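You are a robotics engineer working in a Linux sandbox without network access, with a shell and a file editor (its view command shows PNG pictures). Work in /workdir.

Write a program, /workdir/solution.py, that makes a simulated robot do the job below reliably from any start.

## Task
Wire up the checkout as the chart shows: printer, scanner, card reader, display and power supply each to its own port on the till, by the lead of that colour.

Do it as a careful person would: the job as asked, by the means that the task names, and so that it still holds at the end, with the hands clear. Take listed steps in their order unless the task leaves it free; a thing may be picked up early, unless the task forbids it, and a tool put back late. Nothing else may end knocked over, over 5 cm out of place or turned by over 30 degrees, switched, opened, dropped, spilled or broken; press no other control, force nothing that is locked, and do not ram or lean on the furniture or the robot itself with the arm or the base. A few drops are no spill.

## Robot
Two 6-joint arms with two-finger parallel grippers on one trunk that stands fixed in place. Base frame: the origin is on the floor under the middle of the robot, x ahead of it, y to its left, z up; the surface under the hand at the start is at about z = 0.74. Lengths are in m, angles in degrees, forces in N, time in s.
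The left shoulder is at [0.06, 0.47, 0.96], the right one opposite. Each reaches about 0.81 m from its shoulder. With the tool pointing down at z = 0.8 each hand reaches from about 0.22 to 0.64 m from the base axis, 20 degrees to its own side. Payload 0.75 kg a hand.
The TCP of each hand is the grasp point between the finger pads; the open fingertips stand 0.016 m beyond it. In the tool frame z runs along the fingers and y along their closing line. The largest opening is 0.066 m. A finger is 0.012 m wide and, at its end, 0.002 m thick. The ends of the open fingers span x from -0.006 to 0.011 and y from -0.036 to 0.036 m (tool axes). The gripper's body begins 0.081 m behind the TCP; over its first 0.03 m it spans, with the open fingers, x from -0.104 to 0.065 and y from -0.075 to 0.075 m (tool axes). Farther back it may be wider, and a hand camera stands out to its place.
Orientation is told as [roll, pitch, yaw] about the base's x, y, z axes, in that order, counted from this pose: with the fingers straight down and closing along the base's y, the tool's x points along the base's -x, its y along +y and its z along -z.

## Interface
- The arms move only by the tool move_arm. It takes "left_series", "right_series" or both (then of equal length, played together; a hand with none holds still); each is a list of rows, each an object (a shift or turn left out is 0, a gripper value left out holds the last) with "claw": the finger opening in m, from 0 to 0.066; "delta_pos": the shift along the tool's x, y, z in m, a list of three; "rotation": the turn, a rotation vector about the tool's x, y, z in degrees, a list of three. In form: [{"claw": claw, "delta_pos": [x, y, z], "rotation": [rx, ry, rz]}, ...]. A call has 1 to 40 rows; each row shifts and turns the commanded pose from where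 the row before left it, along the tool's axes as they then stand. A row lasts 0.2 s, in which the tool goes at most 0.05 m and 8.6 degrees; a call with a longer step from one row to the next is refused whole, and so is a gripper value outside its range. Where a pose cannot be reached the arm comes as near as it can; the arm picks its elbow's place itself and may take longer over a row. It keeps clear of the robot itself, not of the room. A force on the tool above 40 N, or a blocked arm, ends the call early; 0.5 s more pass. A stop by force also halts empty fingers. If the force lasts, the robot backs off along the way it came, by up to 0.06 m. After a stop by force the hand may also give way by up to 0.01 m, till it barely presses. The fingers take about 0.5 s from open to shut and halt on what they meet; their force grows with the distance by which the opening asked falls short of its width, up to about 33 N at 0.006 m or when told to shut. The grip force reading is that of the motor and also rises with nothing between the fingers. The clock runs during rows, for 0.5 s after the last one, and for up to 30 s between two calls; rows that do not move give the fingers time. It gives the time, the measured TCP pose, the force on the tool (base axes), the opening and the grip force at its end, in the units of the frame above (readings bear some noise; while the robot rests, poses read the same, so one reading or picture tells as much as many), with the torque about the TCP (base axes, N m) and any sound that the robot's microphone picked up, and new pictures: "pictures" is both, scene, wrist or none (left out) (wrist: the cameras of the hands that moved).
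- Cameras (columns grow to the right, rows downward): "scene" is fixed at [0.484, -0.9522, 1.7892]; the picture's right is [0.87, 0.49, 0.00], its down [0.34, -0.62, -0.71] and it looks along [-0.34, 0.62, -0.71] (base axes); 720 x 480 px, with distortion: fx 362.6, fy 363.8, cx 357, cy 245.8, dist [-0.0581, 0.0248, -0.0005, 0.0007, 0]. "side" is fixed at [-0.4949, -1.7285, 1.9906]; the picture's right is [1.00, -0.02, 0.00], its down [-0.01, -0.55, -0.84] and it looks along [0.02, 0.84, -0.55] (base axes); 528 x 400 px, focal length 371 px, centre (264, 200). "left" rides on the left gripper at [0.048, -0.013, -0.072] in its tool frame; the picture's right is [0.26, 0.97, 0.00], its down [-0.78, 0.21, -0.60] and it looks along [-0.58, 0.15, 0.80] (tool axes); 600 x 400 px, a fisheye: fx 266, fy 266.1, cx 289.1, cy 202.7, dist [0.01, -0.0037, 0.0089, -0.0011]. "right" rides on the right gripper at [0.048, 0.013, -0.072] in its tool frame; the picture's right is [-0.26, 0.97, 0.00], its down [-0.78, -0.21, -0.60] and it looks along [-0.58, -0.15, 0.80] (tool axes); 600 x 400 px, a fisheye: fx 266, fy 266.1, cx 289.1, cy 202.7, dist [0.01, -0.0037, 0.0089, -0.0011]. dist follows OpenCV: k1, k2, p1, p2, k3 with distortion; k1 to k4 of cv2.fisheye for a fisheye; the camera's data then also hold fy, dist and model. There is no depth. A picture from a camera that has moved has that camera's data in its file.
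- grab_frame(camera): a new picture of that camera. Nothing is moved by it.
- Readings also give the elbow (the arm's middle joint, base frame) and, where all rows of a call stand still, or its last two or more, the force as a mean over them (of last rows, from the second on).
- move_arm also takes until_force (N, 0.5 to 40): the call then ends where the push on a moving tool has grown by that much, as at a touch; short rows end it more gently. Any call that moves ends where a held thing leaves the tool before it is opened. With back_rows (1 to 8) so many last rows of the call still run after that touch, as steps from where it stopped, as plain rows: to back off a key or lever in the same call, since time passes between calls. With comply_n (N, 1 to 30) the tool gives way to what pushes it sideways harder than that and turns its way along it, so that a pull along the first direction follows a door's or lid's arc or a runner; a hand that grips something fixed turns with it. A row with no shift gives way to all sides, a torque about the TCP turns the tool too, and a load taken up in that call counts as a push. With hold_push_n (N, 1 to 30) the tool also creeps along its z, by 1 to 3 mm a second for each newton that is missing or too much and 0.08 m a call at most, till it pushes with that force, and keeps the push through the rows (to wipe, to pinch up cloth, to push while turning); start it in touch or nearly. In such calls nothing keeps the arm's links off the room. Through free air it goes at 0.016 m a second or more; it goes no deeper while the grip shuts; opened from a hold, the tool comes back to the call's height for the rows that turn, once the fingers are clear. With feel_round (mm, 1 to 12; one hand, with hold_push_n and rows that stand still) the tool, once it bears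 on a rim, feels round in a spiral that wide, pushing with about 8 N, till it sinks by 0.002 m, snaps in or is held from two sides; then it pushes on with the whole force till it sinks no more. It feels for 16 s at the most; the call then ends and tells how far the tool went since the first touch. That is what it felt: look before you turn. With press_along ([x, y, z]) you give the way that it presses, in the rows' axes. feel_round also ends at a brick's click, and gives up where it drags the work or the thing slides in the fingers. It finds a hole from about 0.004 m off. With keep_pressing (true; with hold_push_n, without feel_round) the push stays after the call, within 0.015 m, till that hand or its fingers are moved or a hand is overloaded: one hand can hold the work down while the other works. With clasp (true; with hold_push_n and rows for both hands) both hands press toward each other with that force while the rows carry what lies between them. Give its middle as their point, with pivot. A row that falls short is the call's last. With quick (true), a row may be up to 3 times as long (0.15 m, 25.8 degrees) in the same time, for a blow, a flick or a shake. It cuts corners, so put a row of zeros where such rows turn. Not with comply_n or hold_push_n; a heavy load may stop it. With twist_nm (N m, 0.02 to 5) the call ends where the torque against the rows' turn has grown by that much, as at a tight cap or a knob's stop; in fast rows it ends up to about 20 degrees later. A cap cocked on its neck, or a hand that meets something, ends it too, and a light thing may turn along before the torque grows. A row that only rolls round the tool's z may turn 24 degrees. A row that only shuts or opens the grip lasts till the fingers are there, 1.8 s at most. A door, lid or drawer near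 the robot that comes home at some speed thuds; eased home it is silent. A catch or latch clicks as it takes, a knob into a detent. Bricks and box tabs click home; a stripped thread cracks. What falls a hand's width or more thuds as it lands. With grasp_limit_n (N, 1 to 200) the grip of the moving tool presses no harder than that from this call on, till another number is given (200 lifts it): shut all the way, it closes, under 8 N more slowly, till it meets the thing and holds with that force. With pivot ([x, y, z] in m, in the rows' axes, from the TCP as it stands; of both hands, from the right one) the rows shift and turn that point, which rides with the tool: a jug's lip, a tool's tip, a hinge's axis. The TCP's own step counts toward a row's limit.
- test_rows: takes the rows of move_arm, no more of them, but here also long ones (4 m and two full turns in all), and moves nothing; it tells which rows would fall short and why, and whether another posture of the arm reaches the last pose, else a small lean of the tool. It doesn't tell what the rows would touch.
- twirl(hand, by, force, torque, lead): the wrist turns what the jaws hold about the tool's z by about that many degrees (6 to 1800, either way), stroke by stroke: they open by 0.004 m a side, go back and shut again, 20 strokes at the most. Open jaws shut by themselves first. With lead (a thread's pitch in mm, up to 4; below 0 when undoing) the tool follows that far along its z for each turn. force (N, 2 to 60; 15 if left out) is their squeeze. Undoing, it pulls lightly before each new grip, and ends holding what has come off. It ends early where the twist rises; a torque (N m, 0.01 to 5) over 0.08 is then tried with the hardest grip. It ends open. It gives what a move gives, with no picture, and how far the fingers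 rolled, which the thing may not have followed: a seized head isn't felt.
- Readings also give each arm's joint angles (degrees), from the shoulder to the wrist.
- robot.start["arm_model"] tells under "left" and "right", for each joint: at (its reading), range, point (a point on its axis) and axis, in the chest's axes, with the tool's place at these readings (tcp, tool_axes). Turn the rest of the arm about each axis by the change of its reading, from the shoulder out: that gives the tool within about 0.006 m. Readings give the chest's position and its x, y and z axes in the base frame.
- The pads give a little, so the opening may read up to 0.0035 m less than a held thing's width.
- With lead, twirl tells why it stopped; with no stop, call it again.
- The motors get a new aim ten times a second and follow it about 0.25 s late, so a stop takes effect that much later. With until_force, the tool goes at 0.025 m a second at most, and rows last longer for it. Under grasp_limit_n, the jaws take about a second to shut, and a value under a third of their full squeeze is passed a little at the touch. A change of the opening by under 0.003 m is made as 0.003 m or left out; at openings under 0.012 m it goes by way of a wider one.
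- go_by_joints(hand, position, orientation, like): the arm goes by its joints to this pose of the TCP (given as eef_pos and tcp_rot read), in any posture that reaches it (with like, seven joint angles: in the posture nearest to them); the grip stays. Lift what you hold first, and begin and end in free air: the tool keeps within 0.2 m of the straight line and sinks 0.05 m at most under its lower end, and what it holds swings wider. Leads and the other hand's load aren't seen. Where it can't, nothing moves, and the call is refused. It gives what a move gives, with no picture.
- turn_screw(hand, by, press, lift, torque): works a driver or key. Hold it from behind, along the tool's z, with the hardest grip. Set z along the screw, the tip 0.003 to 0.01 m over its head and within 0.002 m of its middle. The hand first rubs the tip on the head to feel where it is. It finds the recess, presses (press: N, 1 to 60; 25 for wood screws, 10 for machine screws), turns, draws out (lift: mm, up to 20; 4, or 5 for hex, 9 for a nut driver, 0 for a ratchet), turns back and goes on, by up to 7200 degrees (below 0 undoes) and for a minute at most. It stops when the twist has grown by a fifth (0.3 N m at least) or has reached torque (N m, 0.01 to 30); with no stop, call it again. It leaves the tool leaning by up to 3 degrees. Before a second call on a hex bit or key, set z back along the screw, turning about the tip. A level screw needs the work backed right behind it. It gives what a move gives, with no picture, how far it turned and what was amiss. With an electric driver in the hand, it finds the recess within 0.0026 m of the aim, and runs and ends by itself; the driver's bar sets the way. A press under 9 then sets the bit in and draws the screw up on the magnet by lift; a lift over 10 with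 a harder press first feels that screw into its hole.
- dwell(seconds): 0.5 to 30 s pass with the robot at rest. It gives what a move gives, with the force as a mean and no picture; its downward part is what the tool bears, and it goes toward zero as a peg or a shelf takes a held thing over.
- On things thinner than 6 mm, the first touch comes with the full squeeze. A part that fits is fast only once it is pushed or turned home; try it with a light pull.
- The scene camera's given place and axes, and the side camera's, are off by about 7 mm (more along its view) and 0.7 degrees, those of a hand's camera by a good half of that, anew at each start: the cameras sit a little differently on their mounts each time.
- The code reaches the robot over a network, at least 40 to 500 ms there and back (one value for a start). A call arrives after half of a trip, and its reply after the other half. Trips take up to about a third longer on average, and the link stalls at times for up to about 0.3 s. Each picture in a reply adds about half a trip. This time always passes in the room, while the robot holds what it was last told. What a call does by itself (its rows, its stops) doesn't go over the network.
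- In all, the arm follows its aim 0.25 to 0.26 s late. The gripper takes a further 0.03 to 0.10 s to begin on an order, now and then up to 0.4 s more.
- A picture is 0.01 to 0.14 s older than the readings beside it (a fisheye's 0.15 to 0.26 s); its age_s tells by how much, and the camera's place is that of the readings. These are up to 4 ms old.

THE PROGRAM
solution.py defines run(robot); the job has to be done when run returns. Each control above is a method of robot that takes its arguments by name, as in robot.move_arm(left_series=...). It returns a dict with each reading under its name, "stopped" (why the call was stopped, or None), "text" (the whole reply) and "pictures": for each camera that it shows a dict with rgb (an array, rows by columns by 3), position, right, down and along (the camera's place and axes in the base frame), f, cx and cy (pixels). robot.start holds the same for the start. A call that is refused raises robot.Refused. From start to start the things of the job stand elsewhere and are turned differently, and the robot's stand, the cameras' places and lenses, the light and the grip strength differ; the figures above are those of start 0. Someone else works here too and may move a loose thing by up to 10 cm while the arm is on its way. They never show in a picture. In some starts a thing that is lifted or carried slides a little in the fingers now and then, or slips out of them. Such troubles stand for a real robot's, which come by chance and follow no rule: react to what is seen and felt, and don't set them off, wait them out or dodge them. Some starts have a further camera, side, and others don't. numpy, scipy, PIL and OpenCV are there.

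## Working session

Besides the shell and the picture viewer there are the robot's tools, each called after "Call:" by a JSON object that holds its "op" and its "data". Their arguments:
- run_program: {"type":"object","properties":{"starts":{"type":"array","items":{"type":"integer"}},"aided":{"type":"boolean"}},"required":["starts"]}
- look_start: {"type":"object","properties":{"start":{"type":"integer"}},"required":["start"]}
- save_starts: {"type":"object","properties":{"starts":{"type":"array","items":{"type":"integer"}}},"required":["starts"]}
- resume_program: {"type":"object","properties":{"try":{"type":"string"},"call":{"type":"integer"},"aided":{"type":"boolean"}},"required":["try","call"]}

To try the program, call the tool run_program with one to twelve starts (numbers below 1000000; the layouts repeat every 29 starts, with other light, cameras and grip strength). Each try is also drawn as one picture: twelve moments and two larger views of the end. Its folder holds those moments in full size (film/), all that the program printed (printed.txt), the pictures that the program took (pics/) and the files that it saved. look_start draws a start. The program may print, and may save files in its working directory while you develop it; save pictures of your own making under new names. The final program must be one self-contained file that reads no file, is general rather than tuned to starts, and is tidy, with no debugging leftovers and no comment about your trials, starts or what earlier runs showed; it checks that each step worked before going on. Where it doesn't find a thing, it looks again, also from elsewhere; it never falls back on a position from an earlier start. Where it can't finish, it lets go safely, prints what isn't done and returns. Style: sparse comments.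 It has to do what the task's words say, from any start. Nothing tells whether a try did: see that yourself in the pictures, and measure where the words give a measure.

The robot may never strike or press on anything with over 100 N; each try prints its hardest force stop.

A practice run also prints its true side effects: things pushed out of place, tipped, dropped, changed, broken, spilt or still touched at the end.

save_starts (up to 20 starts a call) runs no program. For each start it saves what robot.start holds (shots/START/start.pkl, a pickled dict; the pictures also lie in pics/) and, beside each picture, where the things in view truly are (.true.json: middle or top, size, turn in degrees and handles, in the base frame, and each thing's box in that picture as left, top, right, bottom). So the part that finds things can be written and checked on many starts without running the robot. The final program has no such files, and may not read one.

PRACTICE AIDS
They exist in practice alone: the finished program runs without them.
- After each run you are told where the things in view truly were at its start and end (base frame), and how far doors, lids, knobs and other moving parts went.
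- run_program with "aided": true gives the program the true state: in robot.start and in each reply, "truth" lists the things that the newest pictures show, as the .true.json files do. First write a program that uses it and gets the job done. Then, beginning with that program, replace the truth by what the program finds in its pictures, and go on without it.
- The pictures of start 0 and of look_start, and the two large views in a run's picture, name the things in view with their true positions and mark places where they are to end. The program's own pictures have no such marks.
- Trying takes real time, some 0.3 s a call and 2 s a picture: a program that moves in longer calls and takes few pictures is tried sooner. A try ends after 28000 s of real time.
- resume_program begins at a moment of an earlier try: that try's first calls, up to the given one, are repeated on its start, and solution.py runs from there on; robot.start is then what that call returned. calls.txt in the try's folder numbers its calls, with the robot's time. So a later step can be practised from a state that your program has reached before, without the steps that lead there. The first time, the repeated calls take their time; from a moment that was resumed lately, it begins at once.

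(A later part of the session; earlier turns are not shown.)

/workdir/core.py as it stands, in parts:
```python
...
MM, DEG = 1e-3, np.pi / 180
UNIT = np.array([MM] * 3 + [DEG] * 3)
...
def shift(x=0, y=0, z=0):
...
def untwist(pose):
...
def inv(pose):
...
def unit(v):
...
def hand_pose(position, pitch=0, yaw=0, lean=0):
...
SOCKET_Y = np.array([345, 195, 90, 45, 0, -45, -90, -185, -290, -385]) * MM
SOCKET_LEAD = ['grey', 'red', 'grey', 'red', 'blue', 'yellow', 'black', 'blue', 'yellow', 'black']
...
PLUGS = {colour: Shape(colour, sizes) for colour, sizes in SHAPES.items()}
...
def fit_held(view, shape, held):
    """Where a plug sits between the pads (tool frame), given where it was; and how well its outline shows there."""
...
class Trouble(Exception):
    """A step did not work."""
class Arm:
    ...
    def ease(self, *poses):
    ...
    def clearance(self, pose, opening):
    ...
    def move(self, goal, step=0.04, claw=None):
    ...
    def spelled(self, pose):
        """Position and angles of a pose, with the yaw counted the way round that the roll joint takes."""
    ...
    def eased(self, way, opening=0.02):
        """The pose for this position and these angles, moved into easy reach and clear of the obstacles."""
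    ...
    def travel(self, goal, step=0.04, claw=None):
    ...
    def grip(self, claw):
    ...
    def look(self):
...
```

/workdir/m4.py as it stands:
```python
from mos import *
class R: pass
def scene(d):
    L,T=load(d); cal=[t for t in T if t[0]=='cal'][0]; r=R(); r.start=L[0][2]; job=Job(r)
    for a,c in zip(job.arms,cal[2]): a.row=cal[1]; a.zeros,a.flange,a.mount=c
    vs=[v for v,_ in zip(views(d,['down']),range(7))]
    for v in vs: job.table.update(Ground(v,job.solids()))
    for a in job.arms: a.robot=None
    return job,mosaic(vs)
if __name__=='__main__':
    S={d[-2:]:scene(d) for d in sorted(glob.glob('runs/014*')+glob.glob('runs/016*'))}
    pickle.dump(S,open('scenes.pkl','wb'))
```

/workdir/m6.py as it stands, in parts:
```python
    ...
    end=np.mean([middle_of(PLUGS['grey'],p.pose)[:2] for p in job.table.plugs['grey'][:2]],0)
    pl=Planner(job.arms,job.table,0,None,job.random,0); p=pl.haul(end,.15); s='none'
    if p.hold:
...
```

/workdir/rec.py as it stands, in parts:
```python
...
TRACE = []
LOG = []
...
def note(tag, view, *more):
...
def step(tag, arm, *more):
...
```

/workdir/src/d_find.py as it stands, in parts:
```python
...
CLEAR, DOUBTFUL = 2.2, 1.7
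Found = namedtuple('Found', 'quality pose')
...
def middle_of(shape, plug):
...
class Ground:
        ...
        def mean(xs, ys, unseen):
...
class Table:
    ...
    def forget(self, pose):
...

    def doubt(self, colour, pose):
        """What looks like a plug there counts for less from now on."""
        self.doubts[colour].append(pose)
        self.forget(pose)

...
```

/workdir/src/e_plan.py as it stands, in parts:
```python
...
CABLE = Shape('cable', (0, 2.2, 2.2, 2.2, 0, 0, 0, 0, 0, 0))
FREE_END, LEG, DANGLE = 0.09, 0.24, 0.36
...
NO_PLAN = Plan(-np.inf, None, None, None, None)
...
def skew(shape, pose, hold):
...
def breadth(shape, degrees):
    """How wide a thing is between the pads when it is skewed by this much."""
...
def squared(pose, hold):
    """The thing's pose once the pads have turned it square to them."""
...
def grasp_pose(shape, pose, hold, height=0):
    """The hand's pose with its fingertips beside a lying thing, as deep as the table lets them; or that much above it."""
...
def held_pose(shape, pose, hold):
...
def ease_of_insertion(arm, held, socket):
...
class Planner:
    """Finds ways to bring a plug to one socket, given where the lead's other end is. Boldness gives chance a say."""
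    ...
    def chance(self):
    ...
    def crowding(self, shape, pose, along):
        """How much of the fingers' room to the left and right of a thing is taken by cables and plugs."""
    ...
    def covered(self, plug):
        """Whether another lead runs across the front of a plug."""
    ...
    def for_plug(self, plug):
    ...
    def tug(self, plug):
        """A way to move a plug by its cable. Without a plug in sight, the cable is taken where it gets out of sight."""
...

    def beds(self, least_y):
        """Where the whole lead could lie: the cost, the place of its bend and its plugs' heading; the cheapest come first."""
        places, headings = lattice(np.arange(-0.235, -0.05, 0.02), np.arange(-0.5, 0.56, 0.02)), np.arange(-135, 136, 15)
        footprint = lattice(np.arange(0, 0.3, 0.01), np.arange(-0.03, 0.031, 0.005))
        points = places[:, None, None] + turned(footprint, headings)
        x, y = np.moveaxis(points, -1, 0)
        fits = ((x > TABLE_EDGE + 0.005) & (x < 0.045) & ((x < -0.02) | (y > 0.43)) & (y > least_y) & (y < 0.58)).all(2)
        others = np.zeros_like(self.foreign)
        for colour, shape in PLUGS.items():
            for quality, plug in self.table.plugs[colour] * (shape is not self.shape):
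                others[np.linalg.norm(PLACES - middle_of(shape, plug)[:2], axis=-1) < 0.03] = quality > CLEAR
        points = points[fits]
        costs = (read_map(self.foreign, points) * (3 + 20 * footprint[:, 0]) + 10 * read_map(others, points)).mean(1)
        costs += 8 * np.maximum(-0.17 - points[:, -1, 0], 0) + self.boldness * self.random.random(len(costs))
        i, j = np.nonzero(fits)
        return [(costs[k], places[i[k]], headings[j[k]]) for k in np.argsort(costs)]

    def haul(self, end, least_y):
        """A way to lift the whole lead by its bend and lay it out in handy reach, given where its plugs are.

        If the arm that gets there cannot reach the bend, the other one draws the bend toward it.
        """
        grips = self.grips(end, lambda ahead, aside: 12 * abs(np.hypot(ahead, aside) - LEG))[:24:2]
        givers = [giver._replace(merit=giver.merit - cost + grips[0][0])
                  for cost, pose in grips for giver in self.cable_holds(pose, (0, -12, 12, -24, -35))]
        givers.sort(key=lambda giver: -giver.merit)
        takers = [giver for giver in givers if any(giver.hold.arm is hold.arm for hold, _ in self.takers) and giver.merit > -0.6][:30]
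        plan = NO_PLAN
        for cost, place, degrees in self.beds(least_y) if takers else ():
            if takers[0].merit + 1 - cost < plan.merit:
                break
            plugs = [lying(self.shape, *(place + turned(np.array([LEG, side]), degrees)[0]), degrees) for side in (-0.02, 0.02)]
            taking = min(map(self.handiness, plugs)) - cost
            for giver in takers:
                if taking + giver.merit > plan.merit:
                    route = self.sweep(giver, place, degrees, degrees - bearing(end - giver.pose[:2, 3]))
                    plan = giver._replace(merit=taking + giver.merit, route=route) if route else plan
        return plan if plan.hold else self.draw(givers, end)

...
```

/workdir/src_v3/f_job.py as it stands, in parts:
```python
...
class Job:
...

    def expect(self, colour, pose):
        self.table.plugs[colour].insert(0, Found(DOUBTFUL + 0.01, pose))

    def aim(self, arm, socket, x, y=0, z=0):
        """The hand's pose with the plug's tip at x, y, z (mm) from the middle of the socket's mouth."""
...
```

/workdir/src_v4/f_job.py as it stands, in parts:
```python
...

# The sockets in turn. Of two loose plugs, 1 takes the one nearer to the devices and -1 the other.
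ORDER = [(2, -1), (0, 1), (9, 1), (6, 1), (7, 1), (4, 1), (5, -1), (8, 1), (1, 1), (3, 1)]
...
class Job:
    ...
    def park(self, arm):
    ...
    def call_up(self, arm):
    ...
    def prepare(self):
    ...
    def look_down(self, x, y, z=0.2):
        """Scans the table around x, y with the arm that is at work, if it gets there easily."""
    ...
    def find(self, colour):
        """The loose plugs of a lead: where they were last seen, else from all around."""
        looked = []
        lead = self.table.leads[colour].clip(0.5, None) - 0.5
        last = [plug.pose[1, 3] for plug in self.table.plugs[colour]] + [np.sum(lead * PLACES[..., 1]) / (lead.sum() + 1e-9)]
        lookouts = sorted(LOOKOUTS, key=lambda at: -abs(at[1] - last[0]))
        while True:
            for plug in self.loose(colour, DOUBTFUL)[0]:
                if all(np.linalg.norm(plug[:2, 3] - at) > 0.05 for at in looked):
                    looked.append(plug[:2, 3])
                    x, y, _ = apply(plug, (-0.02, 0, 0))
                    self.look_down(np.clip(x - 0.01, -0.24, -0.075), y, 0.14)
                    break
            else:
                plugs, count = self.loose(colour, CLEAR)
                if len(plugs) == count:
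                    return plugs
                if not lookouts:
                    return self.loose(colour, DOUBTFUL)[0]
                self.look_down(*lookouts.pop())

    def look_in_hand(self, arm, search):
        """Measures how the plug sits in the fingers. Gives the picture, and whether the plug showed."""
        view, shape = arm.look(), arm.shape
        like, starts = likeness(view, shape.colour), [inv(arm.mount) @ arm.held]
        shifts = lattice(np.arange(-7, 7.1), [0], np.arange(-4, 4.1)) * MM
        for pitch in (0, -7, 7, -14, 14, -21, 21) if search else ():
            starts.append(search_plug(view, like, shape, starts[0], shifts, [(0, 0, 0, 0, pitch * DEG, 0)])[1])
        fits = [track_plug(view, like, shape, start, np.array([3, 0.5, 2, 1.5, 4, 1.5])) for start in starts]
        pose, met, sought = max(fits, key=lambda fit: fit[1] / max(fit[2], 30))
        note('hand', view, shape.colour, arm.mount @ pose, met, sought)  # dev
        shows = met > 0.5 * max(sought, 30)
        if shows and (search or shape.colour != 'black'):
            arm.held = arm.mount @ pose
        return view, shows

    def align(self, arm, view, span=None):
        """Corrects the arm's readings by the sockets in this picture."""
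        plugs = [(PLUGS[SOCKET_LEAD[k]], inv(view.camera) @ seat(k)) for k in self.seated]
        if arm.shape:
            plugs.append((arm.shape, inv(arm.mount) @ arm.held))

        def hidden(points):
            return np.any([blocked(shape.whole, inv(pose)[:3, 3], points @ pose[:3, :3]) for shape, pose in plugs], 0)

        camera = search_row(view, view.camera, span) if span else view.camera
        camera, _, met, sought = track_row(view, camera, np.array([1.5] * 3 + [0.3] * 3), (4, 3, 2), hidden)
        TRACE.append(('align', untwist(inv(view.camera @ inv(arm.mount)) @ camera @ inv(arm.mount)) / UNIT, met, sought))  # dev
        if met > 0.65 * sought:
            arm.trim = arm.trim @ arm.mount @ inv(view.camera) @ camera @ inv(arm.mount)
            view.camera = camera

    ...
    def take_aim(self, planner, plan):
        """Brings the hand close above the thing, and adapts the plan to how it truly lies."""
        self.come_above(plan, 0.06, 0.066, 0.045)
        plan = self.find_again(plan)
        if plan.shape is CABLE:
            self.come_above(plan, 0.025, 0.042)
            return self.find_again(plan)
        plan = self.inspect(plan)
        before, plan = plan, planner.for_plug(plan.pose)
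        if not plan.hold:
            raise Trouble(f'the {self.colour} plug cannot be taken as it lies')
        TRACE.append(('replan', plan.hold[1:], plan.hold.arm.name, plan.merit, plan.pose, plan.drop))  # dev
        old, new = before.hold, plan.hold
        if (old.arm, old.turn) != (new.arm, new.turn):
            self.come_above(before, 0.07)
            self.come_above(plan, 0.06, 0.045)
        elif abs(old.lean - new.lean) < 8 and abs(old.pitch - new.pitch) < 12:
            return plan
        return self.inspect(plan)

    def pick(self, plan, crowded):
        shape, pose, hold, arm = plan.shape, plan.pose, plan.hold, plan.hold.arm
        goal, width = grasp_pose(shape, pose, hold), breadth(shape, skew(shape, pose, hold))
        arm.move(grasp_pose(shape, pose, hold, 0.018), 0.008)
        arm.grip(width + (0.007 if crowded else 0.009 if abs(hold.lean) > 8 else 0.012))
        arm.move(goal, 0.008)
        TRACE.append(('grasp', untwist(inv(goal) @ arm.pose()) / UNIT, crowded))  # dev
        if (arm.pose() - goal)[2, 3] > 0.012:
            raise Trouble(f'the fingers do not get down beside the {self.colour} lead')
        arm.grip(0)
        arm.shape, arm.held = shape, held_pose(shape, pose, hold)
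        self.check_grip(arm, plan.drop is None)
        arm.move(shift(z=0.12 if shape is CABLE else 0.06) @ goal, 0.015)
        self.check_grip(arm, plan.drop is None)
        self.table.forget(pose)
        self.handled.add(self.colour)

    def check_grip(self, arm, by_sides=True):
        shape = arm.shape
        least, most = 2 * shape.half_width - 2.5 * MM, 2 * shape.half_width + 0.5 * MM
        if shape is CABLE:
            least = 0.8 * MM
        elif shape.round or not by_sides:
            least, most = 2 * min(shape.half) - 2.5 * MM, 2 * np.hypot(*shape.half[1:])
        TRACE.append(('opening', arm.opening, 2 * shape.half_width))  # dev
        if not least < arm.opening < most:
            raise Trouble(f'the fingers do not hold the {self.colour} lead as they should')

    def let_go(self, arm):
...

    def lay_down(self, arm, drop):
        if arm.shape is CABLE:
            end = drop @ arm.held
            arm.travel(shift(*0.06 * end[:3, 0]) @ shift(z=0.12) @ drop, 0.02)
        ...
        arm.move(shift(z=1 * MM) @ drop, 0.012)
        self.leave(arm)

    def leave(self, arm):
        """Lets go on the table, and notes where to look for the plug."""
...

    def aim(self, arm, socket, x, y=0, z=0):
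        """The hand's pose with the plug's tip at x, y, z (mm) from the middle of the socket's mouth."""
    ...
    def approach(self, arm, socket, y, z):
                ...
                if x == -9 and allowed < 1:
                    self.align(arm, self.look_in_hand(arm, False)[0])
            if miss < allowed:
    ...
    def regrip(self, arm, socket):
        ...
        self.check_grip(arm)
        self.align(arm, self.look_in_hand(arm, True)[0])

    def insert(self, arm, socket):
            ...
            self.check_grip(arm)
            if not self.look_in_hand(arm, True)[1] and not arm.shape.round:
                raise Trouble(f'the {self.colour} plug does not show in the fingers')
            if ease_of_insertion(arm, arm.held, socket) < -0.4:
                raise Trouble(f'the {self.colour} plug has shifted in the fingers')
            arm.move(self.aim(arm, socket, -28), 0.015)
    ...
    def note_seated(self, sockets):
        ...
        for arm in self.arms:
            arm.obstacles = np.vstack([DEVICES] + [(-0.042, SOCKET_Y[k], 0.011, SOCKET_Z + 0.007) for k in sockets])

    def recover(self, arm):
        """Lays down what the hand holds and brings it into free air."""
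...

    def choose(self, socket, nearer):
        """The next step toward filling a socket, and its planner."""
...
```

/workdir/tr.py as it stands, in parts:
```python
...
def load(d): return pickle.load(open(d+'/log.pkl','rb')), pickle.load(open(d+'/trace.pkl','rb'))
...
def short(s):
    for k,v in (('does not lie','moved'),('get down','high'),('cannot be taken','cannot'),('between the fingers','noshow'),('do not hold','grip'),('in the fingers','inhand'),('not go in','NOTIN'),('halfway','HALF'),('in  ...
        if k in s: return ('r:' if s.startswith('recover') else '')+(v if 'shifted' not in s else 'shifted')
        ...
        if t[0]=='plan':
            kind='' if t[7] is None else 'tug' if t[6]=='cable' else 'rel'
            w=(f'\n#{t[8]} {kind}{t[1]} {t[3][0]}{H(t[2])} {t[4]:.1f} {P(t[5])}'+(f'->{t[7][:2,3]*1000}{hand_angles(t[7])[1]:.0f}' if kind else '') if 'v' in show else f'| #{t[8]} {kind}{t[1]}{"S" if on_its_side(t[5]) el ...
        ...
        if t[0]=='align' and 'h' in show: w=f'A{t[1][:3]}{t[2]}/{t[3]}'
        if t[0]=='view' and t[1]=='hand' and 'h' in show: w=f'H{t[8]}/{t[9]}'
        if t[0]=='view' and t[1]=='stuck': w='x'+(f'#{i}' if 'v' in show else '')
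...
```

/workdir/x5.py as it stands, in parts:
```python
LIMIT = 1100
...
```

View /workdir/v/a.png

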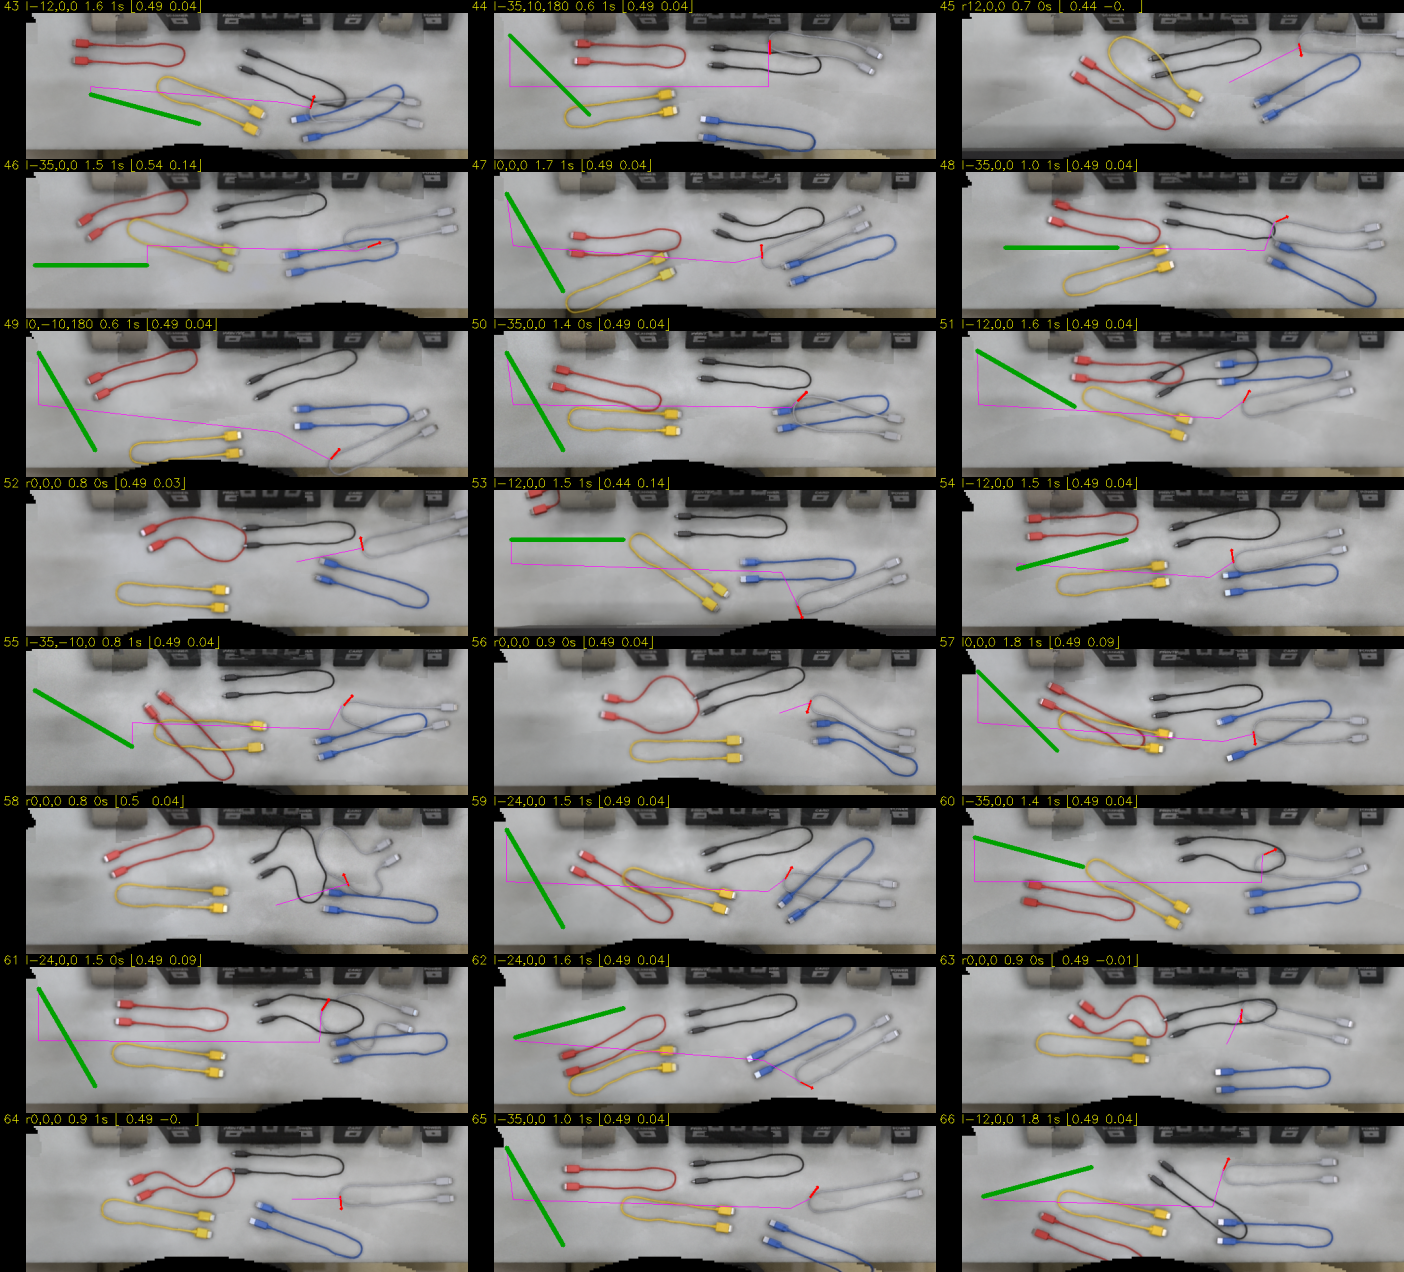

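```bash
cd /workdir; python - <<'E'
def sub(f,a,b,n=1):
    s=open(f).read(); assert s.count(a)>=1,(f,a); open(f,'w').write(s.replace(a,b) if n==0 else s.replace(a,b,n))
def cut(f,a,b,new):
    s=open(f).read(); i=s.index(a); j=s.index(b,i) if b else len(s); open(f,'w').write(s[:i]+new+s[j:])
f='src/e_plan.py'
sub(f,"def beds(self, least_y):","def beds(self, wanted_y):")
sub(f," & (y > least_y) & (y < 0.58)"," & (np.abs(y) < 0.57 - 0.05 * (y < 0))")
sub(f,"""        costs += 8 * np.maximum(-0.17 - points[:, -1, 0], 0) + self.boldness * self.random.random(len(costs))
""","""        costs += 8 * np.maximum(-0.17 - points[:, -1, 0], 0) + 3 * np.abs(points[..., 1] - wanted_y).mean(1)
        costs += self.boldness * self.random.random(len(costs))
""")
sub(f,"def haul(self, end, least_y):","def haul(self, end, wanted_y):")
sub(f,"self.beds(least_y)","self.beds(wanted_y)")
f='src/f_job.py'
cut(f,"# The sockets in turn.","STROKE","""# The sockets in turn. Of two loose plugs, the one that lies farther in the given direction is taken first.
NEAR, FAR = (1, -0.3), (-1, 0)
ORDER = [(6, NEAR), (9, NEAR), (7, NEAR), (4, NEAR), (5, FAR), (8, NEAR), (1, NEAR), (3, NEAR), (0, NEAR), (2, NEAR)]
LOOKOUTS = [(-0.09, -0.42), (-0.2, -0.3), (-0.09, -0.14), (-0.2, 0), (-0.09, 0.14), (-0.2, 0.3), (-0.09, 0.44)]
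OFFSETS = [(0, -0.3), (0, -0.3), (0, -1.3), (0, 0.7)]
""")
cut(f,"    def look_in_hand(","    def align(",'''    def look_in_hand(self, arm):
        """Measures how the plug sits in the fingers, and gives the picture."""
        view = arm.look()
        arm.held, showing = fit_held(view, arm.shape, arm.held)
        note('hand', view, arm.shape.colour, arm.held, showing)  # dev
        return view

''')
sub(f,"self.look_in_hand(arm, False)[0]","self.look_in_hand(arm)")
sub(f,"self.look_in_hand(arm, True)[0]","self.look_in_hand(arm)")
sub(f,"""            if not self.look_in_hand(arm, True)[1] and not arm.shape.round:
                raise Trouble(f'the {self.colour} plug does not show in the fingers')
            if ease_of_insertion(arm, arm.held, socket) < -0.4:
""","""            self.look_in_hand(arm)
            home = self.aim(arm, socket, arm.shape.nose / MM)
            if arm.ease(home) < -0.4 or arm.clearance(home, 0.02) < -1 * MM:
""")
sub(f,"plan.merit, plan.pose, plan.drop))","plan.merit, plan.pose, plan.route and plan.route[-1]))")
cut(f,"    def pick(","    def check_grip(",'''    def pick(self, planner, plan):
        """Takes hold of a thing. Where it is crowded, the finger goes down close along its side."""
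        shape, pose, hold, arm = plan.shape, plan.pose, plan.hold, plan.hold.arm
        crowded = planner.crowding(shape, pose, hold.along) > 0.12
        left, right = np.where(crowded, 1.2, 4.5 if abs(hold.lean) > 8 else 6) * MM
        aside = shift(*squared(pose, hold)[:3, 1] * (left - right) / 2)
        goal = aside @ grasp_pose(shape, pose, hold)
        arm.move(aside @ grasp_pose(shape, pose, hold, 0.018), 0.008)
        arm.grip(max(breadth(shape, skew(shape, pose, hold)) + left + right, 0.012))
        arm.move(goal, 0.006)
        TRACE.append(('grasp', untwist(inv(goal) @ arm.pose()) / UNIT, crowded.any(), crowded))  # dev
        if (arm.pose() - goal)[2, 3] > 0.012:
            raise Trouble(f'the fingers do not get down beside the {self.colour} lead')
        arm.grip(0)
        arm.shape, arm.held = shape, held_pose(shape, pose, hold)
        self.check_grip(arm, plan.route is None)
        self.table.forget(pose)
        self.handled.add(self.colour)
        if shape is not CABLE and planner.covered(pose) and arm.ease(back := shift(*-0.03 * pose[:2, 0], 3 * MM) @ goal) > 0:
            TRACE.append(('info', 'back'))  # dev
            arm.move(goal := arm.eased(arm.spelled(back)), 0.01)
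        arm.move(shift(z=0.06) @ goal, 0.015)
        self.check_grip(arm, plan.route is None)

''')
cut(f,"    def lay_down(","    def aim(",'''    def lay_down(self, arm, route):
        for pose in route[:-1]:
            arm.travel(pose, 0.02)
            if arm.shape is CABLE: note('haul', arm.look())  # dev
        self.check_grip(arm, False)
        arm.move(route[-1], 0.012)
        if arm.shape is CABLE:
            self.table.plugs[self.colour].clear()
            self.table.leads[self.colour][:] = 0
        self.table.expect(self.colour, route[-2] @ arm.held)
        self.let_go(arm)

''')
sub(f,"""            self.leave(arm)
        pose = arm.pose()""","""            self.table.expect(self.colour, arm.pose() @ arm.held)
            self.let_go(arm)
        pose = arm.pose()""")
sub(f,"""for k in sockets])
""","""for k in sockets])
            arm.wary = bool(sockets)
""")
cut(f,"    def choose(",None,'''    def planner(self, socket, other_end=None):
        return Planner(self.arms, self.table, socket, other_end, self.random, min(0.15 * self.failures[socket], 0.6))

    def plan_haul(self, socket, plugs, wanted_y):
        end = np.mean([middle_of(PLUGS[self.colour], plug)[:2] for plug in plugs], 0)
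        x, y = end - LEG * unit(np.mean([plug[:2, 0] for plug in plugs], 0))
        self.look_down(np.clip(x, -0.24, -0.075), np.clip(y, -0.5, 0.5), 0.14)
        planner = self.planner(socket)
        return planner, planner.haul(end, wanted_y)

    def choose(self, socket, direction):
        """The next step toward filling a socket, and its planner."""
        shape, failures = PLUGS[self.colour], self.failures[socket]
        plugs = sorted(self.find(self.colour), key=lambda plug: -plug[:2, 3] @ direction)
        ends = [np.array([-0.02, SOCKET_Y[k]]) for k in self.seated if SOCKET_LEAD[k] == self.colour]
        choices = []
        for plug in plugs or [None]:
            others = ends + [middle_of(shape, other)[:2] for other in plugs if other is not plug] + [None]
            planner = self.planner(socket, others[0])
            plan = NO_PLAN if plug is None else planner.for_plug(plug)
            second = 0.7 * bool(choices and self.colour not in self.handled)
            choices.append((plan.merit - second + planner.chance(), planner, plan, plug))
        worth, planner, plan, _ = max(choices, key=lambda choice: choice[0])
        if worth < -1.5 or failures % 4 == 3:
            _, other, _, plug = choices[self.random.integers(len(choices))]
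            other, way = (other, NO_PLAN) if ends or len(plugs) < 2 else self.plan_haul(socket, plugs, SOCKET_Y[socket])
            way = way if way.hold else other.tug(plug)
            planner, plan = (other, way) if way.hold else (planner, plan)
        return planner, plan

    def carry_out(self, socket, planner, plan):
        if not plan.hold:
            raise Trouble(f'no loose {self.colour} plug is in reach')
        TRACE.append(('plan', socket, plan.hold[1:], plan.hold.arm.name, plan.merit, plan.pose, plan.shape.colour, plan.route and plan.route[-1], len(LOG), plan.route))  # dev
        plan = self.take_aim(planner, plan)
        self.pick(planner, plan)
        if plan.route:
            self.lay_down(plan.hold.arm, plan.route)
        else:
            self.insert(plan.hold.arm, socket)

    def work_on(self, socket, direction):
        """Takes one plug a step further: into the socket, or to where it can be taken to the socket."""
        self.carry_out(socket, *self.choose(socket, direction))
        return socket in self.seated

    def put_aside(self, socket):
        """The lead that is wired last is taken out of the others' way, to beyond its own socket."""
        plugs = self.find(self.colour)
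        if not plugs or min(plug[1, 3] for plug in plugs) > 0.15:
            return True
        self.carry_out(socket, *self.plan_haul(socket, plugs, 0.5))

    def repeat(self, times, step, socket, *more):
        """Takes steps for a socket till one tells that it is done; after any trouble, the hands are freed first."""
        self.colour = SOCKET_LEAD[socket]
        for _ in range(times):
            if LOG[-1][2]['time_s'] > LIMIT: return  # dev
            try:
                if step(socket, *more):
                    return
            except Trouble as trouble:
                TRACE.append(('trouble', socket, str(trouble)))  # dev
                self.failures[socket] += 1
                self.free_hands()

    def free_hands(self):
        for arm in self.at_work:
            for _ in range(3):
                try:
                    self.recover(arm)
                    break
                except Trouble as trouble:
                    TRACE.append(('trouble', 0, 'recover ' + str(trouble)))  # dev
                    continue

    def wire(self):
        for x, y in LOOKOUTS:
            self.look_down(x, y)
        self.repeat(6, self.put_aside, 0)
        self.failures[:] = 0
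        self.handled.clear()
        for x, y in LOOKOUTS[::-1]:
            self.look_down(x, y)
        for times in (6, 4, 4):
            for socket, direction in ORDER:
                if socket not in self.seated:
                    self.repeat(times, self.work_on, socket, direction)


def run(robot):
    job = Job(robot)
    job.prepare()
    job.wire()
    for y in (0.345, 0.195, 0.045, -0.06, -0.2, -0.36):  # dev
        arm = job.arms[y < -0.03]; job.call_up(arm); arm.travel(hand_pose((-0.06, y, 0.11), -25), claw=0.066); note('check', arm.look())  # dev
    for x, y in LOOKOUTS:  # dev
        job.look_down(x, y)  # dev
    for arm in job.arms:
        job.park(arm)
    print('seated', len(job.seated))
''')
sub('src/d_find.py',"    def doubt(self",'''    def expect(self, colour, pose):
        self.plugs[colour].insert(0, Found(DOUBTFUL + 0.01, pose))

    def doubt(self''')
sub(f,"self.look_down(np.clip(x - 0.01, -0.24, -0.075), y, 0.14)","self.look_down(np.clip(x - 0.01, -0.24, -0.075), min(y, 0.52), 0.14)")
E
echo "
LIMIT = 200" > x5.py; sed -i "s/if t\[0\]=='view' and t\[1\]=='hand' and 'h' in show: w=f'H{t\[8\]}\/{t\[9\]}'/if t[0]=='view' and t[1]=='hand' and 'h' in show: w=f'H{t[8]:.0f}'/" tr.py
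sed -i "s/'tug' if t\[6\]=='cable' else 'rel'/('haul' if len(t)>9 and len(t[9])==4 else 'tug') if t[6]=='cable' else 'rel'/; s/('blocked','blocked')/('blocked','blocked'),('is caught','CAUGHT')/" tr.py
./build.sh x5.py rec.py; cat > m7.py <<'E'
from m4 import *
S=pickle.load(open('scenes.pkl','rb')); seen=set()
for n,(job,im) in S.items():
    key=tuple((job.arms[0].row[:2,3]/.05-[.9,.8]).round())
    if key in seen: continue
    seen.add(key); print(n,job.arms[0].row[:2,3].round(2),end=' ')
    for k in range(10):
        p=Planner(job.arms,job.table,k,None,job.random,0); t=[(h.arm.name[0],h.pitch,e) for h,e in p.takers if not h.along]
        print(k,''.join(f'{a}{min(-x[1] for x in t if x[0]==a)}-{max(-x[1] for x in t if x[0]==a)}({max(x[2] for x in t if x[0]==a):.1f})' for a in 'lr' if any(x[0]==a for x in t)),end=' ')
    print()
E
python m7.py; sed -i 's/pl.haul(end,.15)/pl.haul(end,.5)/' m6.py; python m6.py 0 24
```

```text
43 [0.49 0.04] 0 l10-20(0.6) 1 l10-40(1.0) 2 l10-40(1.0) 3 l10-40(1.0) 4 l10-40(1.0)r40-40(0.2) 5 l15-40(1.0)r15-40(1.0) 6 l40-40(0.0)r10-40(1.0) 7 r10-40(1.0) 8 r25-40(0.8) 9 r10-20(1.0) 
45 [ 0.44 -0.  ] 0 l10-35(0.5) 1 l10-40(1.0) 2 l10-40(1.0) 3 l10-40(1.0)r20-40(1.0) 4 l10-40(1.0)r10-40(1.0) 5 l25-40(0.9)r10-40(1.0) 6 r10-40(1.0) 7 r10-40(1.0) 8 r25-40(0.6) 9 r10-15(0.9) 
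46 [0.54 0.14] 0 l10-20(0.9) 1 l10-30(0.7) 2 l10-40(1.0) 3 l10-40(1.0) 4 l10-40(1.0) 5 l10-40(1.0) 6 l15-40(1.0) 7 r15-40(1.0) 8 r25-40(1.0) 9 r10-40(1.0) 
53 [0.44 0.14] 0 l10-15(0.5) 1 l10-35(0.6) 2 l10-40(1.0) 3 l10-40(1.0) 4 l10-40(1.0) 5 l10-40(1.0) 6 l10-40(1.0)r25-40(0.7) 7 l25-40(0.8)r10-40(1.0) 8 r25-40(1.0) 9 r10-35(0.9) 
57 [0.49 0.09] 0 l10-20(0.7) 1 l10-40(0.8) 2 l10-40(1.0) 3 l10-40(1.0) 4 l10-40(1.0) 5 l10-40(1.0)r40-40(0.1) 6 l20-40(1.0)r15-40(1.0) 7 r10-40(1.0) 8 r25-40(1.0) 9 r10-20(1.0) 
63 [ 0.49 -0.01] 0 l10-35(1.0) 1 l10-40(1.0) 2 l10-40(1.0) 3 l10-40(1.0)r35-40(0.4) 4 l20-40(1.0)r15-40(1.0) 5 r10-40(1.0) 6 r10-40(1.0) 7 r10-40(1.0) 8 r25-40(0.5) 9 r10-20(1.0) 
```

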